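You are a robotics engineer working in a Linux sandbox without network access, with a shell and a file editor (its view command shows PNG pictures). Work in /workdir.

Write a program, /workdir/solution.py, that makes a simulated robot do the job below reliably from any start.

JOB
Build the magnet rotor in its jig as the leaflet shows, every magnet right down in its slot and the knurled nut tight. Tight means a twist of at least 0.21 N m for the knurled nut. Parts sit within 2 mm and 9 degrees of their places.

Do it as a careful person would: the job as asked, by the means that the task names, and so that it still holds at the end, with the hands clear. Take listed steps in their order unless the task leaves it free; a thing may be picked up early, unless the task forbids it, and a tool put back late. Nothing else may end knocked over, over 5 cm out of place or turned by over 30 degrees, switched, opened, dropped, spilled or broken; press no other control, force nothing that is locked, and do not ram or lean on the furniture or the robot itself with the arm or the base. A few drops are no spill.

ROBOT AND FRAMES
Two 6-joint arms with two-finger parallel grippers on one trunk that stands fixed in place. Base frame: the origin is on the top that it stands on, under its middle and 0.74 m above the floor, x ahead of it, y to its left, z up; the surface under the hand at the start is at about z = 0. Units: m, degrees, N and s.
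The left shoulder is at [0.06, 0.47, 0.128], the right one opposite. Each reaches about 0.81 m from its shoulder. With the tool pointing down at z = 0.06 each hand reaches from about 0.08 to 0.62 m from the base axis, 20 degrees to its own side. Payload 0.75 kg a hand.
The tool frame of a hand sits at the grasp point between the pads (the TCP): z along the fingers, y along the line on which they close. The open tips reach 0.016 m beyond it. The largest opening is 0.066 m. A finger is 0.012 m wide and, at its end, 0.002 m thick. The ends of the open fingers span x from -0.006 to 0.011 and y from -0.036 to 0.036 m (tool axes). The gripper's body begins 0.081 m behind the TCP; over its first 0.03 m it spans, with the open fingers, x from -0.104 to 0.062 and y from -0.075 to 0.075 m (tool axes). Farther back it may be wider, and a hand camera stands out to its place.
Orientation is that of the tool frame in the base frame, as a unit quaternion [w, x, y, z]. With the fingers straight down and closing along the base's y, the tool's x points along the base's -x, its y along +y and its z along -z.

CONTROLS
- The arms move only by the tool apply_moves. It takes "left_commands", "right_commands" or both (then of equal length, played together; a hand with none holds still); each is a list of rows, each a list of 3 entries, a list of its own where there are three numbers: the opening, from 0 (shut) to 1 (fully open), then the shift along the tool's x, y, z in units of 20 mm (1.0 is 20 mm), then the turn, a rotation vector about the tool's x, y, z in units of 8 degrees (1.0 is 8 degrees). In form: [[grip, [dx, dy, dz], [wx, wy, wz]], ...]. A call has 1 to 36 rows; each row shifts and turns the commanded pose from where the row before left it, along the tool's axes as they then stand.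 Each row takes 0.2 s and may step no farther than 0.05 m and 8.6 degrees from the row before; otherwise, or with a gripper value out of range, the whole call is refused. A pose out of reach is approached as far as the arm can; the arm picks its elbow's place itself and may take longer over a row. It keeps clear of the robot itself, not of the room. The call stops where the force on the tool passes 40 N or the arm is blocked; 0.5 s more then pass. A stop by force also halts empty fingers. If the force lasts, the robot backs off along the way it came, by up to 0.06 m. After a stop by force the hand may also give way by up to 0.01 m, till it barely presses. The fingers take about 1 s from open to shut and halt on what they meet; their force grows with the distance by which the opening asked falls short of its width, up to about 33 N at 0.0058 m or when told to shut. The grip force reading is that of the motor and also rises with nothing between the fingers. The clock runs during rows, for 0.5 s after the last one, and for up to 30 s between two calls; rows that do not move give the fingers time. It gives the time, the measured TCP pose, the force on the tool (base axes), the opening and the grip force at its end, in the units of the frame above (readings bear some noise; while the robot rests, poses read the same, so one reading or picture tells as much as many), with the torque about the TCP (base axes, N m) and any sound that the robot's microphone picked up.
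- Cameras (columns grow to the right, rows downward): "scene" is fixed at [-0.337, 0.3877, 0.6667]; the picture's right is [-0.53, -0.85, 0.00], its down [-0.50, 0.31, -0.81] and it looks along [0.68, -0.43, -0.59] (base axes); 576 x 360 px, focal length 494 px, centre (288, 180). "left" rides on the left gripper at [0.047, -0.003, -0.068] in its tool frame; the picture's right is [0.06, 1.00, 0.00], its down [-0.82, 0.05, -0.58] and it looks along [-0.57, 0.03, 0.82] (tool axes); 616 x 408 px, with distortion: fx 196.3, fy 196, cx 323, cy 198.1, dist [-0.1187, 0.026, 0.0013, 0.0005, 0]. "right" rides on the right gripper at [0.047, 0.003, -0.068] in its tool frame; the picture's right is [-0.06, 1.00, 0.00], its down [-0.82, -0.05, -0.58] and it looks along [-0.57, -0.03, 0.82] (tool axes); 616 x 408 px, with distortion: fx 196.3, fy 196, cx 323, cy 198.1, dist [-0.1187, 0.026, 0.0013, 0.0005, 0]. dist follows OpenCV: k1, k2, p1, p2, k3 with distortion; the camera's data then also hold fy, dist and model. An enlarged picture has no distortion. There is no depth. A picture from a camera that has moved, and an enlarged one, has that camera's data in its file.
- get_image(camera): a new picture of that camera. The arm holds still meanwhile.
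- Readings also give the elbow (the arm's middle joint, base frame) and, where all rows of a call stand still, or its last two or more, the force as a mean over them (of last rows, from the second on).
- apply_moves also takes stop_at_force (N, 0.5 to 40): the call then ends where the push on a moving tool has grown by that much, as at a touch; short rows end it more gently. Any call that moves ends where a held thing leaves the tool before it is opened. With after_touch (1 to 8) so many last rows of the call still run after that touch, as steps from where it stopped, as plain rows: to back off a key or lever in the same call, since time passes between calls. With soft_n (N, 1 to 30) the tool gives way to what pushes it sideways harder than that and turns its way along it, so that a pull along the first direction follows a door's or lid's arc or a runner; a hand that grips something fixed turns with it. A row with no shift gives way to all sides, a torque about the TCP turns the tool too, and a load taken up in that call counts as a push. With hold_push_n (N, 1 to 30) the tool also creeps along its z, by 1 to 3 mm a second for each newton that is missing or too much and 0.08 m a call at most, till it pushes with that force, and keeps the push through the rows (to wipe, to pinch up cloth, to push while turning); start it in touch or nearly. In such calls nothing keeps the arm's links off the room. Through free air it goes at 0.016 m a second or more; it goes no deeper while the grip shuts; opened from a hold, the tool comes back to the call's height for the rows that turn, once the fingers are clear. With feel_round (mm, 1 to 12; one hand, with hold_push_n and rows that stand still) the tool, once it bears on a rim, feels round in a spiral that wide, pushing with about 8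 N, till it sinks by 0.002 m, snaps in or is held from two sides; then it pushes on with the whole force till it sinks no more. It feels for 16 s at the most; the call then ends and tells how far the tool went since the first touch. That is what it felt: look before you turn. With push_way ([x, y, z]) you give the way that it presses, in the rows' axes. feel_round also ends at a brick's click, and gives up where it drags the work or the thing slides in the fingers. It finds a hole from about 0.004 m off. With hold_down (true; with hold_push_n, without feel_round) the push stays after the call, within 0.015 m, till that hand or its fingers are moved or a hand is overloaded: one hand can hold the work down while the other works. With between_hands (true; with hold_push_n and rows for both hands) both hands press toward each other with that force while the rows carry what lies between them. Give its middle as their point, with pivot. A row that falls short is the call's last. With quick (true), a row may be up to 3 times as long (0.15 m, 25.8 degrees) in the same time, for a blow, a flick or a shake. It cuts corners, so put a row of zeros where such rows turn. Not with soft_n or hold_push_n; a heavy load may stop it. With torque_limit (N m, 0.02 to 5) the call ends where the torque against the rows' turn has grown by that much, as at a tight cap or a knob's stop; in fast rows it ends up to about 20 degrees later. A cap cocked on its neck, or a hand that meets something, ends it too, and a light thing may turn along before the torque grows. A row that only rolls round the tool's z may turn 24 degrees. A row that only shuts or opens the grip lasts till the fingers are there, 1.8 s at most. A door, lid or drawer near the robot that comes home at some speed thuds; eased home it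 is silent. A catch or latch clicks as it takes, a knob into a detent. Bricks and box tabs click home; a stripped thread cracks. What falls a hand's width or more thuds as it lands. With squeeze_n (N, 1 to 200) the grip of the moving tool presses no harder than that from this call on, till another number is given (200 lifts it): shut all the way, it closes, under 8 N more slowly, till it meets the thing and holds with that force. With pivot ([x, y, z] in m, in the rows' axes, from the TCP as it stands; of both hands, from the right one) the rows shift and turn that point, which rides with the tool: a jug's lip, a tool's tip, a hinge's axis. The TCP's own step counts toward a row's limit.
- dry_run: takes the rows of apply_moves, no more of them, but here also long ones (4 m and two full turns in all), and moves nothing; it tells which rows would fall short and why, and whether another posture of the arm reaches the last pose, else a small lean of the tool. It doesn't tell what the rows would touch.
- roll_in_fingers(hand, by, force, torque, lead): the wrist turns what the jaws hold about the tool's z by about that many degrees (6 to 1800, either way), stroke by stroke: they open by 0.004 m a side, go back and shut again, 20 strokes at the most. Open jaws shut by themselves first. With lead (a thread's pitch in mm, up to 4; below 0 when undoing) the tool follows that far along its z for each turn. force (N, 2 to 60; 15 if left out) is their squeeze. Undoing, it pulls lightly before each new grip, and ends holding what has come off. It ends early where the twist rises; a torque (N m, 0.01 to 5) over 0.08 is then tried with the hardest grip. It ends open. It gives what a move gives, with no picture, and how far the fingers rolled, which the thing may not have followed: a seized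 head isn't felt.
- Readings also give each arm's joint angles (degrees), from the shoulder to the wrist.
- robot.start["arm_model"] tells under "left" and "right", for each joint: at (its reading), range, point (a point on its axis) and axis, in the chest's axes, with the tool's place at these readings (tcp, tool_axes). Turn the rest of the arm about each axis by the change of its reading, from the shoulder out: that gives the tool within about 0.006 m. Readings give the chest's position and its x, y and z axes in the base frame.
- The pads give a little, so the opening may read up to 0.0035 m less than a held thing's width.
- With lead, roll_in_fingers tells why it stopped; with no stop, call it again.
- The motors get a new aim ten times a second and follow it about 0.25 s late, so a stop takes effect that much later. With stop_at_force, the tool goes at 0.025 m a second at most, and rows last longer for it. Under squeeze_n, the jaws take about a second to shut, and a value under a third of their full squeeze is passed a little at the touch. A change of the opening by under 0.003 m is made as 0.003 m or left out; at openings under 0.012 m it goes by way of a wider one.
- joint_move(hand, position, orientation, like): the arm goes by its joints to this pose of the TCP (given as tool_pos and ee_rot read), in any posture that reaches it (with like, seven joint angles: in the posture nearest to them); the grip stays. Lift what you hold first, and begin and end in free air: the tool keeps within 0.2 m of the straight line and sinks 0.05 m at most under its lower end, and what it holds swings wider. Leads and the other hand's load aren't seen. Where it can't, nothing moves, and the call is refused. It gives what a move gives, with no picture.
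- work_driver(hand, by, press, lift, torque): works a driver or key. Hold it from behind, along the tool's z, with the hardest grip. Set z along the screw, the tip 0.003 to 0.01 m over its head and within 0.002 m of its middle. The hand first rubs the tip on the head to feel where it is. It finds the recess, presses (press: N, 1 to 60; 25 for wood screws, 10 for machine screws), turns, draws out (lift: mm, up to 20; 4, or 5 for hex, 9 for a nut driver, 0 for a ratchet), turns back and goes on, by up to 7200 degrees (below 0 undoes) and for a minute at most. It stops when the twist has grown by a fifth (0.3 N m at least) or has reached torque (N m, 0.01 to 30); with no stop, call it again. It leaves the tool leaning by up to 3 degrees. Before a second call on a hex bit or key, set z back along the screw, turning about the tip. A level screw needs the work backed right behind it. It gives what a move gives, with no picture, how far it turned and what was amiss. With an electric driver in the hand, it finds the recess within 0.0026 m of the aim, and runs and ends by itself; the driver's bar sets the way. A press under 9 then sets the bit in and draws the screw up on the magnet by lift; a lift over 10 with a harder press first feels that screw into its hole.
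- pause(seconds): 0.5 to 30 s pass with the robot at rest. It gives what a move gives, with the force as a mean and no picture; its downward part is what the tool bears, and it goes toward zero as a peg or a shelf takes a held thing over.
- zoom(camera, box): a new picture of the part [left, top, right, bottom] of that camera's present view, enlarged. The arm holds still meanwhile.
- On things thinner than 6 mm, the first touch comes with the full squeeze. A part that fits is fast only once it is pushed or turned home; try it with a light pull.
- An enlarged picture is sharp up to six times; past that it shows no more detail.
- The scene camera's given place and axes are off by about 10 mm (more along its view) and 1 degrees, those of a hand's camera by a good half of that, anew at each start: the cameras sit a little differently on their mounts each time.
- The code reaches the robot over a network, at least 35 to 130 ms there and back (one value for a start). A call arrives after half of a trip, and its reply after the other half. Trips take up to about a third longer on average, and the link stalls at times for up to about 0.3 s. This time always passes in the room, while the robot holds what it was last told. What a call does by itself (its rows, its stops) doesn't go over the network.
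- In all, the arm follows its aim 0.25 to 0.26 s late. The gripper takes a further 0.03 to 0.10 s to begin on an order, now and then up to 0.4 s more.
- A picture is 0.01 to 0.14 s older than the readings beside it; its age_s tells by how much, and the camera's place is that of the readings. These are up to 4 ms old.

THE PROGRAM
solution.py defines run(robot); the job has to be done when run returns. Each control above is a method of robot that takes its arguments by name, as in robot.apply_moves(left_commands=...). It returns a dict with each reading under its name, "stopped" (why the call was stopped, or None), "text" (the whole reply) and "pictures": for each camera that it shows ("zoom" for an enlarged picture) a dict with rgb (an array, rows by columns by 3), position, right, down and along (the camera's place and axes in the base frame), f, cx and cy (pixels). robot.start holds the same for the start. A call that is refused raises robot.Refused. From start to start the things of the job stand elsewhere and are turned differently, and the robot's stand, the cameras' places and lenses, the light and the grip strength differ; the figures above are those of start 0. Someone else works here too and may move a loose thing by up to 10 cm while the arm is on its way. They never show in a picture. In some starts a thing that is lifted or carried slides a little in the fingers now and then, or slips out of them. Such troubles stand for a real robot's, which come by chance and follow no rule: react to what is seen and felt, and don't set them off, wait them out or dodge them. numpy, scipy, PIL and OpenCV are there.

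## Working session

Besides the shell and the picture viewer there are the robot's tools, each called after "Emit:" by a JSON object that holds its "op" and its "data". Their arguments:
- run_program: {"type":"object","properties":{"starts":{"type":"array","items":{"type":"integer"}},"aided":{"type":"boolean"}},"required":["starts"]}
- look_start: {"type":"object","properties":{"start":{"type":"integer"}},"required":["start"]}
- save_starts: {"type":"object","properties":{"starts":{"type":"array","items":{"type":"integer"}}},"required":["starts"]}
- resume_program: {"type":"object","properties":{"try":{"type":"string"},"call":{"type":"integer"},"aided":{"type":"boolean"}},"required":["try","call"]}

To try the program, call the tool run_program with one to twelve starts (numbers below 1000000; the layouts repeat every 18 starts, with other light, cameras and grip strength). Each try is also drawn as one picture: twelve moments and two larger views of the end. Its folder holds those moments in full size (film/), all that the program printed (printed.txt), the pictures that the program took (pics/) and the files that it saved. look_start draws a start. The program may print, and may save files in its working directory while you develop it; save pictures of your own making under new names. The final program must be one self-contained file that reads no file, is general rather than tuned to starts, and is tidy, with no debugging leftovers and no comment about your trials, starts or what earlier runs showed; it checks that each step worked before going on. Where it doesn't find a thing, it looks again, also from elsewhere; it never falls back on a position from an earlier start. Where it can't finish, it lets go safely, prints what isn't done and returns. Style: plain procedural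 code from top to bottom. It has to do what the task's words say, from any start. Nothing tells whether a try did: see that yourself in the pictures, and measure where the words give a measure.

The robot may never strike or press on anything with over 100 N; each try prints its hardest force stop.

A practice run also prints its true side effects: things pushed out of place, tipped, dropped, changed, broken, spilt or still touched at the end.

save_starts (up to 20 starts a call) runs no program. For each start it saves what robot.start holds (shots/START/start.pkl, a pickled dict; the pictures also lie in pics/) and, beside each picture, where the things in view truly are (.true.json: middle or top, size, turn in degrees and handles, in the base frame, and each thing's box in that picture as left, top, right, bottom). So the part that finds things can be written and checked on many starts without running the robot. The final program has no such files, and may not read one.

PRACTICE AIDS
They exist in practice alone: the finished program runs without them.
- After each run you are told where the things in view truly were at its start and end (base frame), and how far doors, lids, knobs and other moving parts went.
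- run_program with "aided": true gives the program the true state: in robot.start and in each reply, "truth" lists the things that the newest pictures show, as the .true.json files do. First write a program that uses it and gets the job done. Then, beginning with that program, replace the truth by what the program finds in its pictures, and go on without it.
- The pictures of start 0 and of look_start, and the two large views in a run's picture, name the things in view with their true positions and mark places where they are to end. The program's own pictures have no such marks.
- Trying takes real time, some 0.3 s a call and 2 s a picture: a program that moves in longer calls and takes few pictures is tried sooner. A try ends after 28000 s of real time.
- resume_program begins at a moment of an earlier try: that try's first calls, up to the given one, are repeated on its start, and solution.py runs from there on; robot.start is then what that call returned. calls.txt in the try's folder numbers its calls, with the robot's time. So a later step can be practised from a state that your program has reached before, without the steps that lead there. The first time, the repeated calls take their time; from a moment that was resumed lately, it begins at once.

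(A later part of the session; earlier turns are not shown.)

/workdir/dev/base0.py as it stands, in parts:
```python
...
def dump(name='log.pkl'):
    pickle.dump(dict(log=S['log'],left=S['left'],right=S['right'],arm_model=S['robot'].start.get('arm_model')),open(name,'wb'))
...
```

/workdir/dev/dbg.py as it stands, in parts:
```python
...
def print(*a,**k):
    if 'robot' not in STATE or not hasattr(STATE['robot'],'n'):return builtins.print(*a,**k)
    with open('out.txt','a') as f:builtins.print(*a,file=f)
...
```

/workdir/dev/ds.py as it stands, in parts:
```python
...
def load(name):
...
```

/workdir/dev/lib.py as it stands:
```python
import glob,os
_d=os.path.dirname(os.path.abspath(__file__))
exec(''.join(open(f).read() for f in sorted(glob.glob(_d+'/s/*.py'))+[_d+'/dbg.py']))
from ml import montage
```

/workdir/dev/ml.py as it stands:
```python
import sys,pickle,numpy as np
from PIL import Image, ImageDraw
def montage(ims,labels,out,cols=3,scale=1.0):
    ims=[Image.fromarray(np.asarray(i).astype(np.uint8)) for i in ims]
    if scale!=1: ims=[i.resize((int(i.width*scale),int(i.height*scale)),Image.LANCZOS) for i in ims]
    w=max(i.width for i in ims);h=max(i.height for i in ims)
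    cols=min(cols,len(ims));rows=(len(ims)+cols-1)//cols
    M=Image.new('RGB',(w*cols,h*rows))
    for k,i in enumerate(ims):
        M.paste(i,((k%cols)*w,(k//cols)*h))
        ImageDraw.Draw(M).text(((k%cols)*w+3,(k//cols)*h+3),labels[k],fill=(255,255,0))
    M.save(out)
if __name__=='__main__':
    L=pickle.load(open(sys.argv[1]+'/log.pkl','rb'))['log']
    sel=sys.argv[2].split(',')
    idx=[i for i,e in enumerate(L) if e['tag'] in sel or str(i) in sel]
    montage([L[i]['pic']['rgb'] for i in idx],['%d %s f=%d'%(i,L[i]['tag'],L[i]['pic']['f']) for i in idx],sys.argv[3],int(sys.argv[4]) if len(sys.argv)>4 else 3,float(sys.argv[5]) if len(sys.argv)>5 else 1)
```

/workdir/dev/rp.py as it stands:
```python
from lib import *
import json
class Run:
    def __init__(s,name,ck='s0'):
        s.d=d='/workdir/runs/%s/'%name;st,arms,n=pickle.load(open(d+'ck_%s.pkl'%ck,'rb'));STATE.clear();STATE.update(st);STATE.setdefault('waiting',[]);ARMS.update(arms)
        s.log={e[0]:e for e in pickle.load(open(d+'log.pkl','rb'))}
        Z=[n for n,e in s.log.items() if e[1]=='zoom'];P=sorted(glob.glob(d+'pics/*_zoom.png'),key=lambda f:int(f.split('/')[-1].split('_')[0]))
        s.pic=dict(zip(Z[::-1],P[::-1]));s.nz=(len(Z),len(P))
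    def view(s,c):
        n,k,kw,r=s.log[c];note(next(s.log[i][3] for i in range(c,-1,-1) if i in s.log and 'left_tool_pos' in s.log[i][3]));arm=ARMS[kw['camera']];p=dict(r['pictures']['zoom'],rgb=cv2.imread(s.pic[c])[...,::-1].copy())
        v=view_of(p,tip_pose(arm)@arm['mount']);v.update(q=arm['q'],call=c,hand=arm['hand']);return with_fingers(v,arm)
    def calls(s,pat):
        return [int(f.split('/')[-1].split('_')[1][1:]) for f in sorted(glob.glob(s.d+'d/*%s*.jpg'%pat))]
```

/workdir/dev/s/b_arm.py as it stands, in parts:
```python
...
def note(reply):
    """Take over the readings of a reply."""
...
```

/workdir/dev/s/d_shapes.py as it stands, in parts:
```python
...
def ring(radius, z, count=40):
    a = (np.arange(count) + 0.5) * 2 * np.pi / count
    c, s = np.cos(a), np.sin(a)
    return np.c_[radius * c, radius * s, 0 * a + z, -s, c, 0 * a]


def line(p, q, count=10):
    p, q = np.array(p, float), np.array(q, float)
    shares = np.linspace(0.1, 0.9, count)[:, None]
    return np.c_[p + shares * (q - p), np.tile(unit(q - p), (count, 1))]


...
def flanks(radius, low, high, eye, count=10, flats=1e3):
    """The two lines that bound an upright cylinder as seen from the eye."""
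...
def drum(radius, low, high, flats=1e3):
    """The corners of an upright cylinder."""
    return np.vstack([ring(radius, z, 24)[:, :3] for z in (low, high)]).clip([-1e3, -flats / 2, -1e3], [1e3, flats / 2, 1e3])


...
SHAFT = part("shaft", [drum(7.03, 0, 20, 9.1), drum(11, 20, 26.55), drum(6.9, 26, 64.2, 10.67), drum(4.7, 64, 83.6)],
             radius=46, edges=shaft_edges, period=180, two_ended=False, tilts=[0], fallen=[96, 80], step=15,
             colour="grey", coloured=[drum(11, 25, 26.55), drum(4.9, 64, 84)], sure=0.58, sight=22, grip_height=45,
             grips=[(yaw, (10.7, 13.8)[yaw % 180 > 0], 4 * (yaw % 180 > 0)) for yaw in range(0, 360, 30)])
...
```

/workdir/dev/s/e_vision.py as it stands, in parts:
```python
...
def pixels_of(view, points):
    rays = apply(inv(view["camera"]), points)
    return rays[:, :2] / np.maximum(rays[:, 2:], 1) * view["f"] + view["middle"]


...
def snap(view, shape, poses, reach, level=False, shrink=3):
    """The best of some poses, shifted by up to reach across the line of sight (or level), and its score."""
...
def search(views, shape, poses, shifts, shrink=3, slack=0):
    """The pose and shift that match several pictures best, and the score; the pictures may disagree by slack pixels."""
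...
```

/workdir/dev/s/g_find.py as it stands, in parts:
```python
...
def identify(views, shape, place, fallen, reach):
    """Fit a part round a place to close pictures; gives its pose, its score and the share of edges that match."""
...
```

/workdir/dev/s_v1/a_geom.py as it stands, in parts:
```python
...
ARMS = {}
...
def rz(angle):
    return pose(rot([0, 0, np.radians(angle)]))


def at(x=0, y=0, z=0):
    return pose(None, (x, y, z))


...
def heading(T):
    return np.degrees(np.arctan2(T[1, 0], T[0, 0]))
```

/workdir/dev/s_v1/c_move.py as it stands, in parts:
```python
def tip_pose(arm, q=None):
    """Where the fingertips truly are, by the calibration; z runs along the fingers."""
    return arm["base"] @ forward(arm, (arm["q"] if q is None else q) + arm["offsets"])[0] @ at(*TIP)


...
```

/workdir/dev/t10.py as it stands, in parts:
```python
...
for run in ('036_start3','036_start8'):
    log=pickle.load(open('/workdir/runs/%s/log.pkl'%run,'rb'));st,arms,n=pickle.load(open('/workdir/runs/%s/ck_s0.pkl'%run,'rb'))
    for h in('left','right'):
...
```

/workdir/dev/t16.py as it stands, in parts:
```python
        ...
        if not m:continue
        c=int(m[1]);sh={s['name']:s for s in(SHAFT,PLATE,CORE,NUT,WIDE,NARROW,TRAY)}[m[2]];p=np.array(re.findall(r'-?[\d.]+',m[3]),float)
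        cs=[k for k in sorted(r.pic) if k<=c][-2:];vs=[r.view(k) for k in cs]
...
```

```bash
cd /workdir/dev; for n in 228 231; do echo == $n; sed -n 4,36p /workdir/runs/043_start$n/out.txt | cut -c1-230; done
```

```text
== 228
CHECKPOINT s0 call 99 t 180.7
[99 181s] ===== the shaft cpu 18
[99 181s] candidates shaft 0.55(142,366,39 t0) 0.45(176,113,39 t0) 0.40(556,-134,45 t0) 0.40(463,-69,45 t0) 0.37(369,22,45 t0)
[103 202s] confirm shaft [141.48 368.18  37.01] tilt 0 score 0.63 share 0.56
[103 202s] plan shaft left True cost 15.4 w 13.8 [  6.50  14.05 -49.31 140.98 368.77  37.11] [-19.56   5.29 148.60 234.28  47.15  50.10]
[114 219s] shut [ -0.16  -0.34  -0.28] w 12.9
[121 237s] in hand shaft 0.62 [  0.31  -0.51  -1.11   0.91  -0.26  -3.86]
     aim 0.2,-0.7 18:0.7,-1.6,4.1
[126 255s] felt [  9.60   2.36  19.83]
[126 255s] peck BLOCKED
[133 263s] in hand shaft 0.62 [  0.46   1.18  -1.85   0.73  -0.10  -2.00]
     aim 1.2,0.2 aim 0.4,0.3 18:1.0,-0.3,3.7 12:2.3,-1.1,9.3
[142 282s] felt [  7.41  -3.68  20.58]
[142 282s] peck BLOCKED
[149 290s] in hand shaft 0.59 [ -0.92   2.40   2.34   0.88  -0.13  -1.88]
     aim -0.4,-0.2 18:1.1,-1.1,4.4
[154 308s] felt [ 11.94   0.88  20.31]
[154 308s] peck BLOCKED
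[161 316s] in hand shaft 0.71 [  0.93   4.71   2.11   0.82   0.04  -1.95]
     aim -0.4,0.6 18:0.1,-0.9,3.8 12:2.9,-2.3,8.9
[167 331s] felt [ 12.37  -1.20  19.49]
[167 331s] peck BLOCKED
[174 339s] in hand shaft 0.69 [  0.54  -1.16  -0.43   0.29   0.12  -2.36]
     aim 1.3,-0.5 aim 0.5,-1.1 aim 0.2,-0.1 18:1.7,-1.9,5.7
[185 366s] felt [ 11.86   0.31  21.27]
[185 366s] peck BLOCKED
[192 373s] in hand shaft 0.62 [  0.14  -0.59  -4.19   0.25  -0.10  -0.41]
  [call 198 apply_moves stopped: stopped in row 10 (left hand): it sank and bears again, or is held from two sides; the commanded pose is now the measured one]
     aim -0.4,0.6 18:0.1,-0.5,3.0 12:1.3,-2.1,8.3
[198 396s] felt [ -3.81   0.36  15.56]
  [call 199 apply_moves stopped: stopped in row 10 (left hand): it sank and bears again, or is held from two sides; the commanded pose is now the measured one]
[199 412s] felt [ -0.72  -1.85  -0.63]
[199 412s] peck ok
== 231
CHECKPOINT s0 call 98 t 181.8
[98 182s] ===== the shaft cpu 16
[98 182s] candidates shaft 0.53(52,70,39 t0) 0.44(250,272,42 t0) 0.41(197,501,39 t0) 0.37(69,150,39 t0) 0.37(226,490,39 t0)
[104 210s] confirm shaft [ 54.73  71.69  41.41] tilt 0 score 0.69 share 0.73
[104 210s] plan shaft left True cost 6.7 w 10.7 [-20.08  36.53  55.18  53.70  70.06  42.70] [-31.37  31.26  86.19 186.69  98.49  50.70]
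[116 235s] shut [ -0.62   0.75   0.20] w 12.7
[123 249s] in hand shaft 0.61 [ -1.16  -3.38   3.95  -8.99  -1.20   0.83]
     aim 0.3,-0.1 18:0.4,0.1,0.6 12:0.5,0.3,2.2 7:1.1,-2.3,7.4
[130 275s] felt [  2.50  -2.00  10.36]
  [call 131 apply_moves stopped: stopped in row 10 (left hand): it sank and bears again, or is held from two sides; the commanded pose is now the measured one]
[131 287s] felt [  4.37   3.56 -11.28]
[131 287s] peck ok
[139 311s] on jig shaft score 0.10 share 0.12 [  0.44  -0.71  15.31  -1.30   1.71  -0.29]
[143 321s] confirm shaft [ 34.24  57.11  33.72] tilt 63 score 0.23 share 0.22
[149 335s] candidates shaft 0.47(154,89,11 t80) 0.46(270,9,23 t80) 0.46(154,112,11 t80) 0.45(294,1,11 t80) 0.45(153,143,52 t0)
[153 360s] confirm shaft [153.59  88.86   5.61] tilt 86 score 0.52 share 0.43
[157 372s] confirm shaft [276.57   0.38   8.90] tilt 96 score 0.69 share 0.61
[157 372s] plan shaft left True cost 31.4 w 13.8 [  5.46 -45.77  20.93 275.83  -0.03   6.98] [ 51.69  29.97 -110.85 187.83 102.41  51.07]
MISHAP the fingers didn't get round the shaft
[176 408s] on jig shaft score 0.10 share 0.13 [  3.70   1.05  16.55  -2.14   5.73   3.81]
[180 418s] confirm shaft [276.52  -1.16   7.66] tilt 95 score 0.59 share 0.68
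[180 418s] plan shaft left True cost 35.1 w 13.8 [  8.95 -44.62  18.38 275.70  -1.41   7.08] [ 51.69  29.97 -110.85 187.83 102.41  51.07]
MISHAP the fingers didn't get round the shaft
[199 452s] on jig shaft score 0.09 share 0.13 [  2.55   1.60  18.09  -3.17   3.97   1.64]
[203 462s] confirm shaft [277.33  -2.02   7.63] tilt 95 score 0.60 share 0.58
[203 462s] plan shaft left True cost 38.2 w 13.8 [  2.28 -45.55  21.37 276.60  -2.55   7.24] [ 51.69  29.97 -110.85 187.83 102.41  51.07]
MISHAP the fingers didn't get round the shaft
[222 497s] on jig shaft score 0.11 share 0.13 [  2.94   0.47  16.48  -1.90   5.19   1.69]
[226 506s] confirm shaft [277.65  -0.85   5.62] tilt 96 score 0.59 share 0.71
[226 506s] turning place 11.084763915852996 [  0.00   0.00   0.00  60.00 220.00   0.00]
[226 506s] plan shaft left False cost 36.1 w 13.8 [ -7.75 -43.52  23.35 276.94  -1.81   3.12] [ -0.00  55.00   0.00  57.54 220.00  43.28]
MISHAP the fingers didn't get round the shaft
[245 542s] on jig shaft score 0.11 share 0.15 [  0.82   2.73  15.12  -3.33   2.86   2.11]
```

```bash
cd /workdir/dev; python - <<'EOF'
import glob,cv2
from ml import montage
fs=[]
for n,cs in ((222,range(101,124)),(231,range(99,124)),(228,range(100,122))):
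    f=[f for f in sorted(glob.glob('/workdir/runs/043_start%d/d/*shaft*.jpg'%n)) if int(f.split('/')[-1].split('_')[1][1:]) in cs][:6];fs+=f
montage([cv2.imread(f)[...,::-1] for f in fs],['']*len(fs),'/workdir/m1.png',3,.8)
EOF
```

```text
(no output)
```

View /workdir/m1.png

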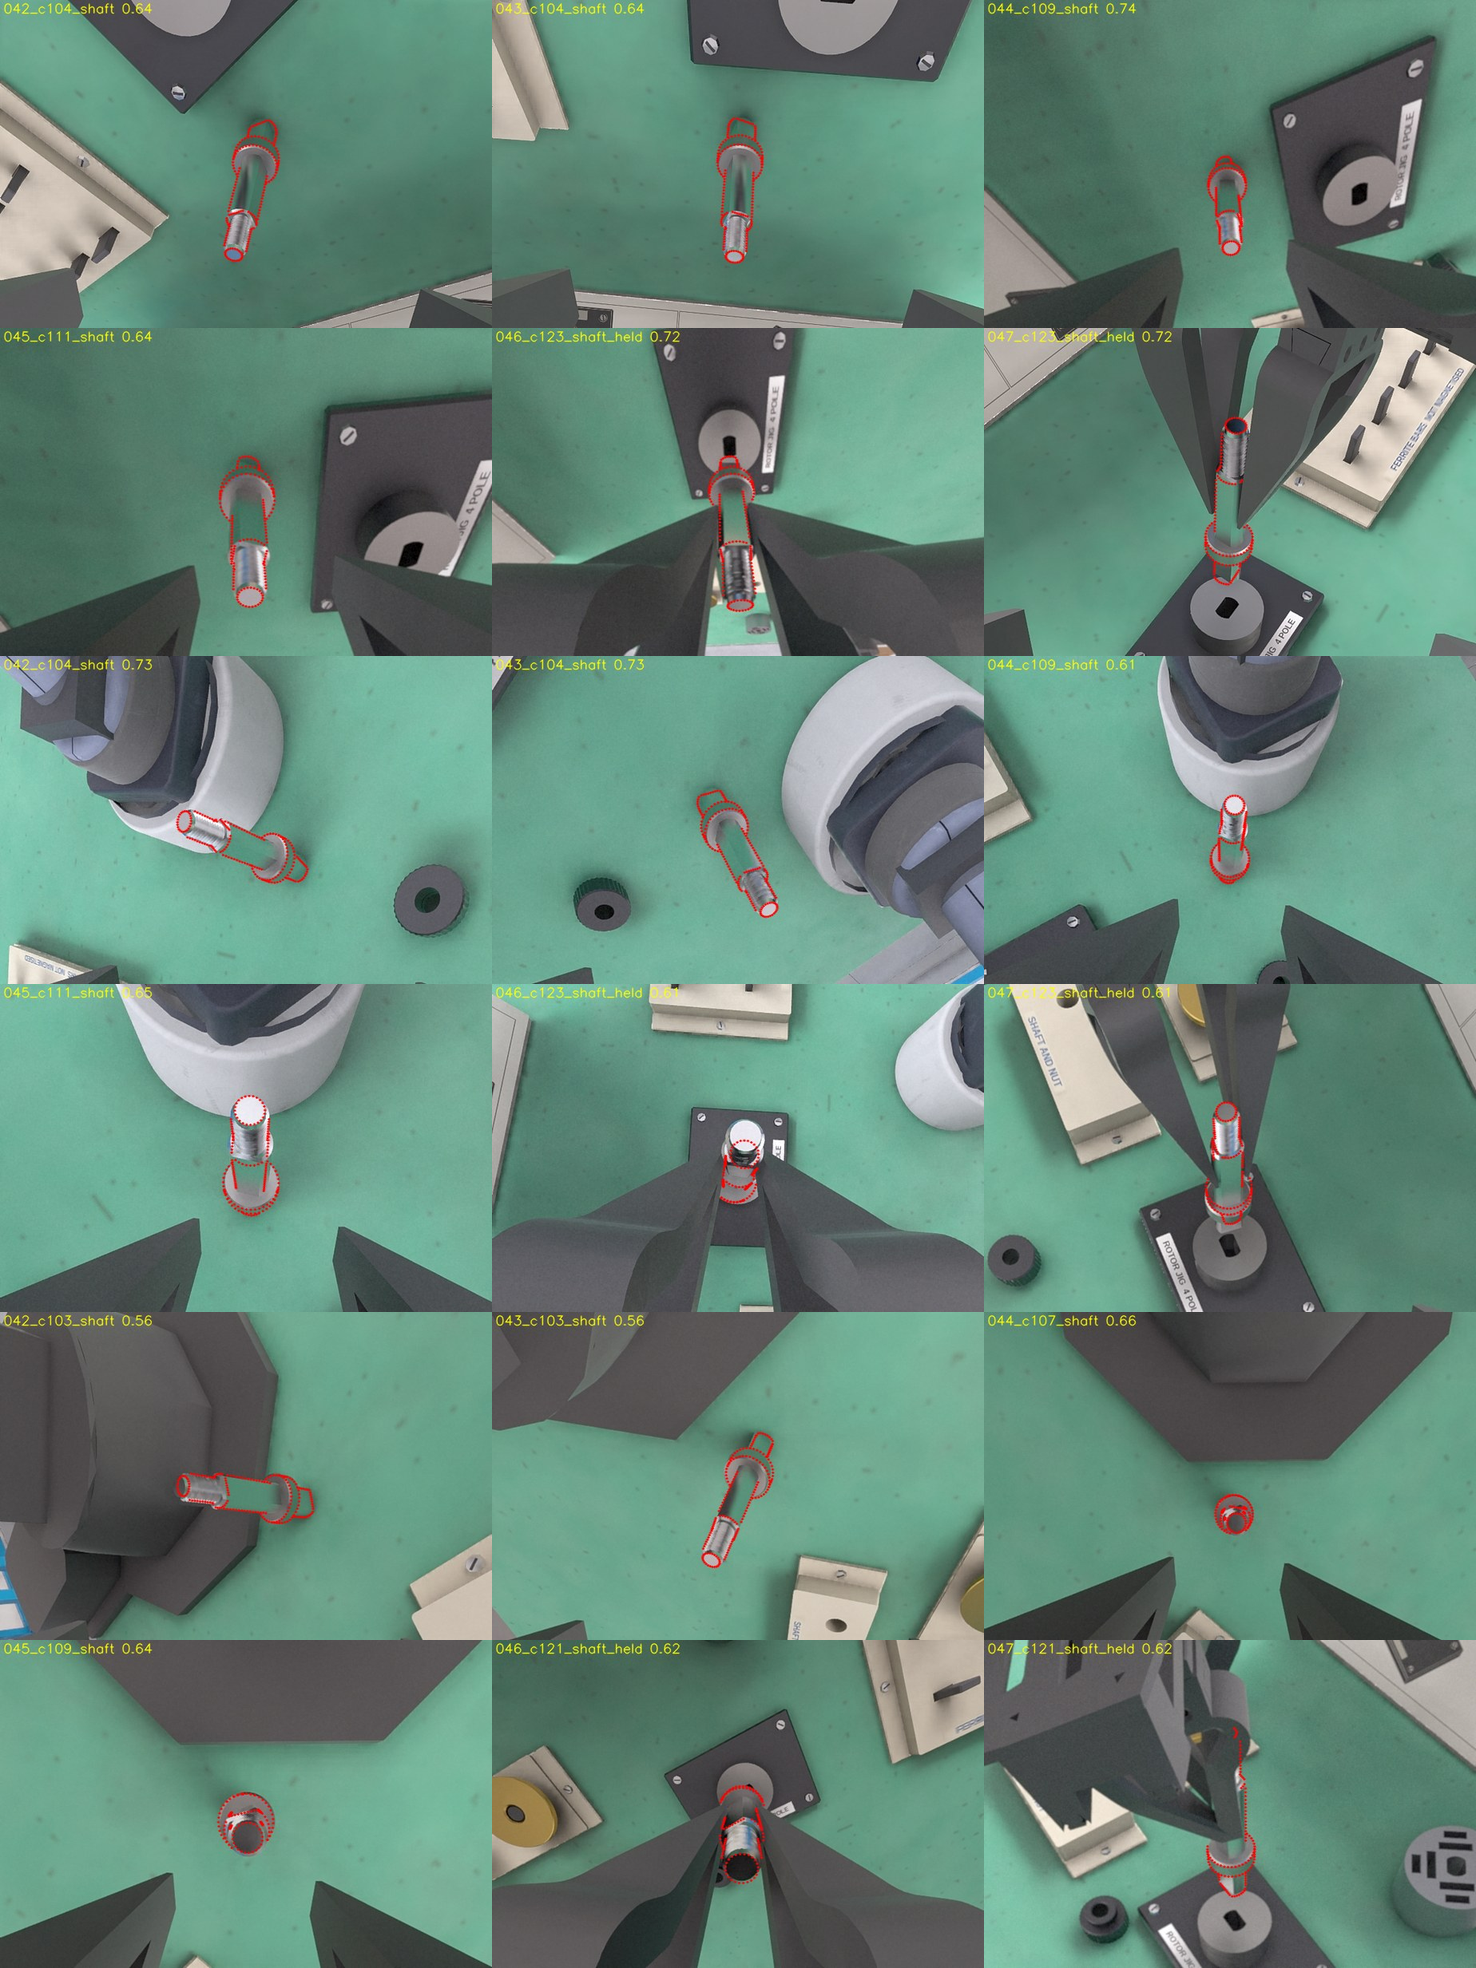

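```bash
cd /workdir/dev; cat > t19.py <<'EOF'
from rp import *
ims=[];labs=[]
for name,p,cs in (('043_start222',(363.7,21.8),(102,104,109,111)),('043_start231',(54,71),(101,104,109,111)),('043_start228',(141.5,368),(101,103,107,109))):
    r=Run(name);Z=sorted(r.pic)
    cs=[c for c in Z if c>r.calls('survey')[0]]
    s0=pickle.load(open(r.d+'ck_s0.pkl','rb'))[2];cs=[c for c in Z if c>s0][:4]
    for c in cs:
        v=r.view(c);u=pixels_of(v,np.array([[*p,50]]))[0];h=int(42*v['f']/norm(v['camera'][:3,3]-[*p,50]))
        im=cv2.getRectSubPix(v['rgb'],(2*h,2*h),tuple(map(float,u)));ims.append(cv2.resize(im,(380,380),interpolation=cv2.INTER_CUBIC));labs.append('%s %d'%(name[-3:],c))
montage(ims,labs,'/workdir/m1.png',4,1)
EOF
python t19.py
```

```text
(no output)
```

View /workdir/m1.png

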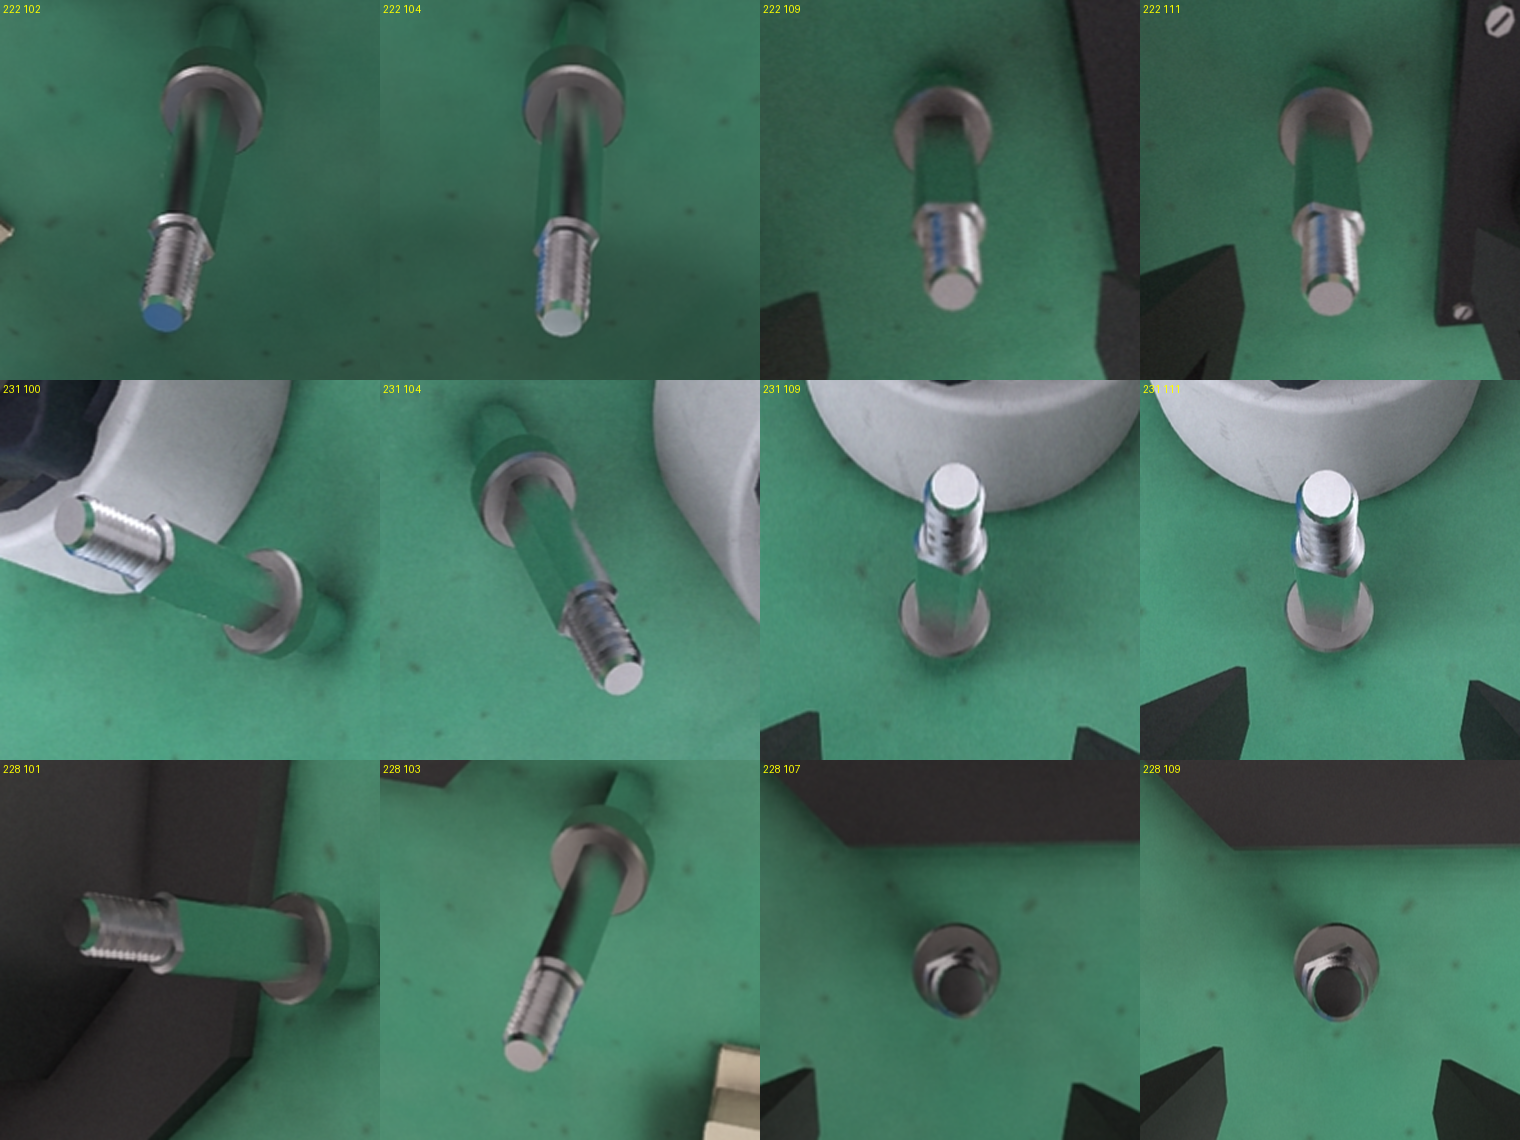

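```bash
cd /workdir/dev; cat > t20.py <<'EOF'
from rp import *
import re,lib;lib.say=lambda *a:None
YAW={0:-101,1:-134,2:-162,6:-21,12:66,15:-52,4:83}
for d in glob.glob('/workdir/shots/*'):
    try:
        for f in glob.glob(d+'/**/*.true.json',recursive=True):
            J=json.load(open(f));J=J if isinstance(J,list) else J.get('things',[])
            for t in J:
                if t['name']=='rotor shaft':YAW[int(d.split('/')[-1].replace('start',''))%18]=t['yaw']
    except Exception as e:print(e)
print(YAW);D=[]
for d in sorted(glob.glob('/workdir/runs/0[34][379]_start*')):
    name=d.split('/')[-1];n=int(name.split('start')[1])
    if not os.path.exists(d+'/out.txt') or not os.path.exists(d+'/ck_s0.pkl'):continue
    m=re.search(r'\[(\d+) \d+s\] confirm shaft \[(.*)\] tilt 0',open(d+'/out.txt').read())
    if not m:continue
    r=Run(name);c=int(m[1]);p=np.array(re.findall(r'-?[\d.]+',m[2]),float)
    cs=[k for k in sorted(r.pic) if k<=c][-2:];vs=[r.view(k) for k in cs]
    T,sc,sh=identify(vs,SHAFT,p,False,10);later=[r.view(k) for k in sorted(r.pic) if k>c][:2]
    print(name,YAW[n%18],'err %d'%((heading(T)-YAW[n%18]+90)%180-90),'%.2f'%sc,flush=True)
    keep=lambda v:{k:x for k,x in v.items() if isinstance(k,str)}
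    D.append((name,YAW[n%18],T,[keep(v) for v in vs],[keep(v) for v in later]))
pickle.dump(D,open('/tmp/spin.pkl','wb'))
EOF
python t20.py
```

```text
{0: -101.0, 1: -134.0, 2: -162.0, 6: -21.0, 12: 66.0, 15: -52.0, 4: 83.0, 3: 126.0, 8: -88.0, 5: 71.0, 17: -107.0, 9: 27.0, 11: -105.0, 13: 0.0, 14: 144.0, 7: 23.0, 10: 45.0, 16: 90.0}
037_start0 -101.0 err 0 0.94
037_start1 -134.0 err 0 0.93
037_start2 -162.0 err -7 0.75
037_start4 83.0 err -2 0.83
037_start6 -21.0 err 2 0.90
039_start108 -101.0 err 0 0.94
039_start111 126.0 err -3 0.78
039_start112 83.0 err -88 0.80
039_start114 -21.0 err 0 0.93
039_start115 23.0 err 0 0.86
039_start117 27.0 err 0 0.89
039_start120 66.0 err 0 0.75
039_start124 90.0 err 0 0.83
039_start125 -107.0 err 1 0.85
043_start216 -101.0 err -1 0.94
043_start217 -134.0 err 3 1.01
043_start218 -162.0 err 1 0.81
043_start222 -21.0 err -63 0.91
043_start228 66.0 err 1 0.64
043_start231 -52.0 err -82 0.68
```

```bash
cd /workdir/dev; cat > t21.py <<'EOF'
from lib import *
D=pickle.load(open('/tmp/spin.pkl','rb'))
def dd(z):
    arcs,x=ring(6.9,z,72),np.sqrt(6.9**2-10.67**2/4)
    return np.vstack([arcs[abs(arcs[:,1])<5.2]]+[line((x,y,z),(-x,y,z),14) for y in(5.33,-5.33)])
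def prof(vs,T,z,shrink,col,anchor):
    sh=dict(height=140,solids=SHAFT['solids'][2:],edges=lambda eye:np.vstack([dd(z)]+[flanks(4.97,66,82,eye),ring(3.77,84,24)]*anchor))
    if col:sh.update(colour='grey',body=[drum(6.9,64,65,10.67),drum(4.9,64,84)])
    return np.array([sum(snap(v,sh,[T@rz(a)],1.5,shrink=shrink)[1] for v in vs)/len(vs) for a in range(0,180,5)])
for z,shrink,col,anchor in ((64.2,2,0,1),(64.2,1,0,1),(64.2,2,1,1),(64.2,1,1,1),(64.2,1,0,0),(64.2,1,1,0)):
    o=[]
    for name,yaw,T,vs,later in D:
        T=at(*T[:3,3])@rz(yaw);p=prof(vs,T,z,shrink,col,anchor);a=(p.argmax()*5+90)%180-90
        o.append('%d/%.2f'%(a,max(p[:2].max(),p[-1])-p[5:-4].max()))
    print(z,shrink,col,anchor,*o,flush=True)
EOF
python t21.py
```

```text
64.2 2 0 1 0/0.07 5/0.10 -10/0.03 0/0.03 5/0.07 -15/0.05 0/0.08 5/0.06 0/0.07 10/0.06 -15/0.04 0/0.06 0/0.07 5/0.03 -10/0.05 0/0.08 5/0.03 0/0.08 0/0.05 0/0.02
64.2 1 0 1 5/0.09 0/0.12 0/0.05 0/0.06 0/0.10 10/0.07 -5/0.10 0/0.08 0/0.09 0/0.09 -10/0.08 0/0.07 5/0.10 5/0.06 0/0.10 0/0.11 0/0.05 0/0.12 5/0.08 0/0.07
64.2 2 1 1 0/0.10 0/0.15 -5/0.04 0/0.04 5/0.09 10/0.07 0/0.09 10/0.06 0/0.09 0/0.10 -15/0.06 -5/0.06 0/0.09 5/0.05 -5/0.07 0/0.09 10/0.04 0/0.09 0/0.07 0/0.05
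64.2 1 1 1 0/0.13 0/0.16 -5/0.07 0/0.08 0/0.13 0/0.09 -5/0.12 0/0.09 0/0.12 0/0.10 -5/0.10 0/0.09 5/0.12 5/0.08 0/0.12 0/0.12 0/0.08 0/0.14 5/0.10 0/0.09
64.2 1 0 0 -5/0.17 5/0.18 0/0.13 0/0.09 0/0.13 10/0.13 0/0.14 0/0.10 0/0.17 0/0.16 -10/0.17 -10/0.12 0/0.17 5/0.12 0/0.14 0/0.19 0/0.05 0/0.18 0/0.15 -5/0.05
64.2 1 1 0 -5/0.20 5/0.24 0/0.15 0/0.12 0/0.21 10/0.15 0/0.19 0/0.13 0/0.21 0/0.18 0/0.16 5/0.14 0/0.21 5/0.15 0/0.17 0/0.19 0/0.12 0/0.22 0/0.18 -5/0.10
```

```bash
cd /workdir/dev; sed -n 37,75p /workdir/runs/043_start228/out.txt | cut -c1-200; grep -A8 "== the shaft" /workdir/runs/043_start218/out.txt | tail -5| cut -c1-200; grep -A5 "shut.*w 9" /workdir/runs/043_start218/out.txt | cut -c1-200; grep -h "on jig" /workdir/runs/043_start21[78]/out.txt; python - <<'EOF'
from rp import *
r=Run('043_start231')
for c in range(157,172):
    n,k,kw,rep=r.log[c]
    if 'left_tool_pos' in rep:
        note(rep);a=ARMS['left'];print(c,k,len(kw.get('left_commands',[])),tip_pose(a)[:3,3],np.degrees(a['q']),rep['left_ft_force'],rep['stopped'])
EOF
```

```text
[208 431s] on jig shaft score 0.56 share 0.61 [ -1.02   0.05  11.17  -1.47  -1.14  -1.28]
CHECKPOINT s1 call 208 t 430.9
[208 431s] ===== the lower plate cpu 34
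[208 431s] candidates plate 1.11(301,218,15 t0) 1.07(299,309,15 t0) 1.02(299,220,15 t0) 0.98(301,220,16 t0) 0.97(300,308,15 t0)
[212 444s] confirm plate [308.91 215.28  11.22] tilt 0 score 0.71 share 0.31
[216 454s] confirm plate [296.84 307.86  13.32] tilt 0 score 0.83 share 0.35
[254 517s] candidates plate 1.12(297,311,15 t0) 1.11(300,220,15 t0) 1.01(299,310,16 t0) 0.94(297,316,21 t0) 0.90(299,220,16 t0)
[258 529s] confirm plate [296.17 306.66  13.30] tilt 0 score 0.82 share 0.35
[262 539s] confirm plate [307.27 214.55  13.83] tilt 0 score 0.68 share 0.31
[266 548s] confirm plate [296.62 306.68  12.24] tilt 0 score 0.83 share 0.46
[302 607s] candidates plate 1.16(300,308,3 t0) 1.14(301,308,9 t0) 1.14(301,307,8 t0) 1.13(302,219,18 t0) 1.12(302,220,17 t0)
[306 623s] confirm plate [293.86 307.72  14.13] tilt 1 score 0.78 share 0.36
[310 631s] confirm plate [296.99 306.95  12.77] tilt 1 score 0.85 share 0.47
[314 639s] confirm plate [296.36 307.63  13.64] tilt 1 score 0.85 share 0.41
[318 650s] confirm plate [296.81 215.73  11.29] tilt 1 score 0.79 share 0.42
[354 705s] candidates plate 1.15(299,219,16 t15) 1.13(300,218,9 t0) 1.13(300,219,16 t15) 1.13(300,221,21 t0) 1.12(300,308,9 t0)
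[358 717s] confirm plate [301.34 218.29  13.40] tilt 1 score 0.96 share 0.52
[358 717s] plan plate left True cost 4.1 w 58.0 [  3.17  -3.33  88.50 301.34 218.50  10.41] [ -3.94  -3.92 -90.22 233.61  47.28  34.51]
[369 740s] shut [  0.44   0.45  -0.02] w 56.7
[374 752s] in hand plate 0.88 [ -0.09  -1.96  -0.09   0.77  -0.18   0.08]
     aim -0.3,-0.4 54:0.4,-1.1,2.8 49:0.8,-0.9,0.4 44:0.6,-1.0,0.1 38:0.4,-0.5,-0.6 32:-0.7,-1.2,2.4 27:0.2,-1.2,0.9 22:-0.3,-1.5,1.1 16:-0.4,-1.4,1.1 10:-0.7,-1.7,0.0 5:-0.8,-1.7,0.6 0:-0.9,-1.7,0.7
[388 771s] peck ok
[395 784s] on jig plate score 1.05 share 0.31 [  6.49  -3.67   0.00  -0.73  -0.40   0.33]
[399 793s] confirm plate [305.00 210.96   3.65] tilt 9 score 0.32 share 0.22
[405 806s] candidates plate 1.16(301,306,17 t0) 1.11(300,306,17 t0) 1.11(302,306,17 t0) 1.02(297,306,18 t0) 0.92(223,13,-1 t0)
[409 818s] confirm plate [297.13 307.01  12.63] tilt 1 score 0.84 share 0.46
[413 826s] confirm plate [297.35 306.87  12.69] tilt 1 score 0.86 share 0.45
[413 826s] plan plate left True cost 5.7 w 58.0 [ -3.38   3.17  92.25 297.36 306.65   9.70] [  4.59   3.51 -105.21 233.68  47.80  34.51]
[425 851s] shut [ -0.45   0.51  -0.36] w 56.7
[431 865s] in hand plate 0.85 [ -0.12  -0.33  -0.50   0.41  -0.13  -0.38]
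     aim 0.3,0.2 54:0.5,-0.1,1.0 49:0.0,0.2,0.4 44:0.2,0.1,0.9 38:-0.0,0.8,1.2 32:-0.6,-0.5,2.1 27:-1.1,-0.8,0.9 22:-1.1,-0.9,1.9 16:-1.2,-1.1,1.9 10:-1.1,-1.2,2.0 5:-1.0,-1.5,3.2 0:-1.0,-1.9,5.4
[446 902s] felt [ -1.95  -2.09   4.31]
[446 902s] peck BLOCKED
[452 912s] in hand plate 0.85 [  0.02  -1.44   0.03   0.15  -0.01  -0.51]
     aim 0.7,0.6 aim 0.4,0.1 54:0.4,-0.3,-0.6 49:0.2,0.9,-1.0 44:-0.2,1.1,-1.2 38:0.0,0.7,-1.3 32:-0.1,0.0,3.3 27:-0.8,-0.9,-0.1 22:-0.9,-0.9,0.9 16:-0.8,-1.2,0.1 10:-1.0,-1.5,0.1 5:-1.3,-1.7,1.1 0:-1
[470 951s] felt [ -1.69  -1.74   2.74]
[470 951s] peck ok
[478 966s] on jig plate score 1.03 share 0.48 [ -1.61   0.03   0.00  -1.94  -2.14   1.03]
CHECKPOINT s2 call 478 t 965.5
[114 220s] shut [  0.50   0.57   0.20] w 9.8
[121 236s] in hand shaft 0.70 [ -0.06  -1.54  -3.41   0.09  -0.03  -2.28]
  [call 128 apply_moves stopped: stopped in row 10 (left hand): it sank and bears again, or is held from two sides; the commanded pose is now the measured one]
     aim 0.1,0.6 18:0.2,0.0,2.1 12:0.3,-1.4,3.1 7:0.1,-1.3,6.3
[128 255s] felt [  0.33  -0.51   6.02]
[114 220s] shut [  0.50   0.57   0.20] w 9.8
[121 236s] in hand shaft 0.70 [ -0.06  -1.54  -3.41   0.09  -0.03  -2.28]
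  [call 128 apply_moves stopped: stopped in row 10 (left hand): it sank and bears again, or is held from two sides; the commanded pose is now the measured one]
     aim 0.1,0.6 18:0.2,0.0,2.1 12:0.3,-1.4,3.1 7:0.1,-1.3,6.3
[128 255s] felt [  0.33  -0.51   6.02]
  [call 129 apply_moves stopped: stopped in row 10 (left hand): it sank and bears again, or is held from two sides; the commanded pose is now the measured one]
[137 265s] on jig shaft score 0.57 share 0.73 [  0.22  -0.14  -0.03   0.32   0.36  -0.86]
[179 350s] on jig plate score 1.13 share 0.72 [  0.33  -0.33  -0.00  -0.23   0.05  -0.62]
[223 444s] on jig core score 0.98 share 0.81 [  0.20  -0.15  -0.11   0.30   0.41  -0.71]
[518 912s] on jig plate score 1.18 share 0.82 [ -0.57  -2.08  -0.00   0.35   0.33  -0.79]
[551 1001s] on jig nut score 1.07 share 0.43 [ -2.53  -3.26   0.00   1.05  -0.78  -1.34]
[774 1412s] on jig nut score 0.91 share 0.65 [ -1.83   1.22   0.00  -0.91  -0.11  -1.09]
[138 280s] on jig shaft score 0.55 share 0.91 [ -0.02  -0.12  -2.39   0.00   0.20  -0.67]
[179 347s] on jig plate score 1.14 share 0.82 [ -0.20   0.14  -0.00   0.55  -0.09  -0.40]
[194 390s] on jig core score 0.09 share 0.20 [  0.50  -3.92 149.93   0.25   0.24  -0.20]
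[243 487s] on jig core score 0.99 share 0.95 [  0.07   0.07  -0.01  -0.16   0.18  -0.34]
[547 954s] on jig plate score 1.13 share 0.70 [ -1.58   2.34  -0.00   0.15   0.34  -0.09]
[580 1033s] on jig nut score 1.08 share 0.84 [  0.21   0.28  -0.00   0.04   0.23  -0.61]
[646 1234s] on jig nut score 0.96 share 0.60 [ -1.12  -0.63   0.00   0.02  -0.27  -1.01]
158 apply_moves 1 [246.82 -17.17 150.32] [ 73.10  47.60  27.72 -10.61 113.54 155.81] [2.9, -8.1, 4.1] None
159 apply_moves 15 [221.52 -18.12 128.41] [ 88.00  38.91  58.61 -42.61  95.22 107.00] [0.1, -16.0, 1.3] None
160 apply_moves 7 [224.19 -16.91  58.64] [ 87.75  41.84  66.88 -42.50  86.29 115.03] [-0.4, -3.6, 3.3] None
162 apply_moves 4 [234.81 -13.25  43.42] [ 85.73  46.56  60.69 -40.15  90.83 107.36] [-1.9, 14.7, -0.4] None
164 apply_moves 7 [261.54  -3.97  14.36] [ 83.19  46.90  66.38 -42.29  84.17 110.63] [-0.3, -2.7, 2.8] None
165 apply_moves 4 [265.69  -2.94  10.50] [ 82.78  47.28  66.55 -42.58  83.66 110.51] [-3.7, -2.3, 4.7] None
166 apply_moves 5 [266.48  -2.94   7.00] [ 82.76  47.34  67.19 -42.87  82.81 110.82] [-9.0, 0.0, 11.4] None
167 apply_moves 4 [261.50  -4.56  14.66] [ 83.19  47.26  65.66 -42.21  84.73 110.19] [1.8, 2.4, -4.4] None
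168 apply_moves 4 [265.63  -3.74  11.84] [ 82.87  47.26  66.40 -42.80  83.77 110.51] [-7.1, -3.3, 6.1] None
169 apply_moves 5 [266.78  -2.74   7.90] [ 82.72  47.23  67.20 -42.88  82.86 110.78] [-10.2, 2.8, 10.1] None
170 apply_moves 1 [263.78   1.47   7.88] [ 82.80  47.20  67.20 -42.10  84.00 110.57] [-5.5, 8.7, 7.0] None
171 apply_moves 8 [267.98   3.88 132.46] [ 82.38  39.39  57.33 -42.89  97.32  98.63] [0.0, 2.9, -4.9] None
```

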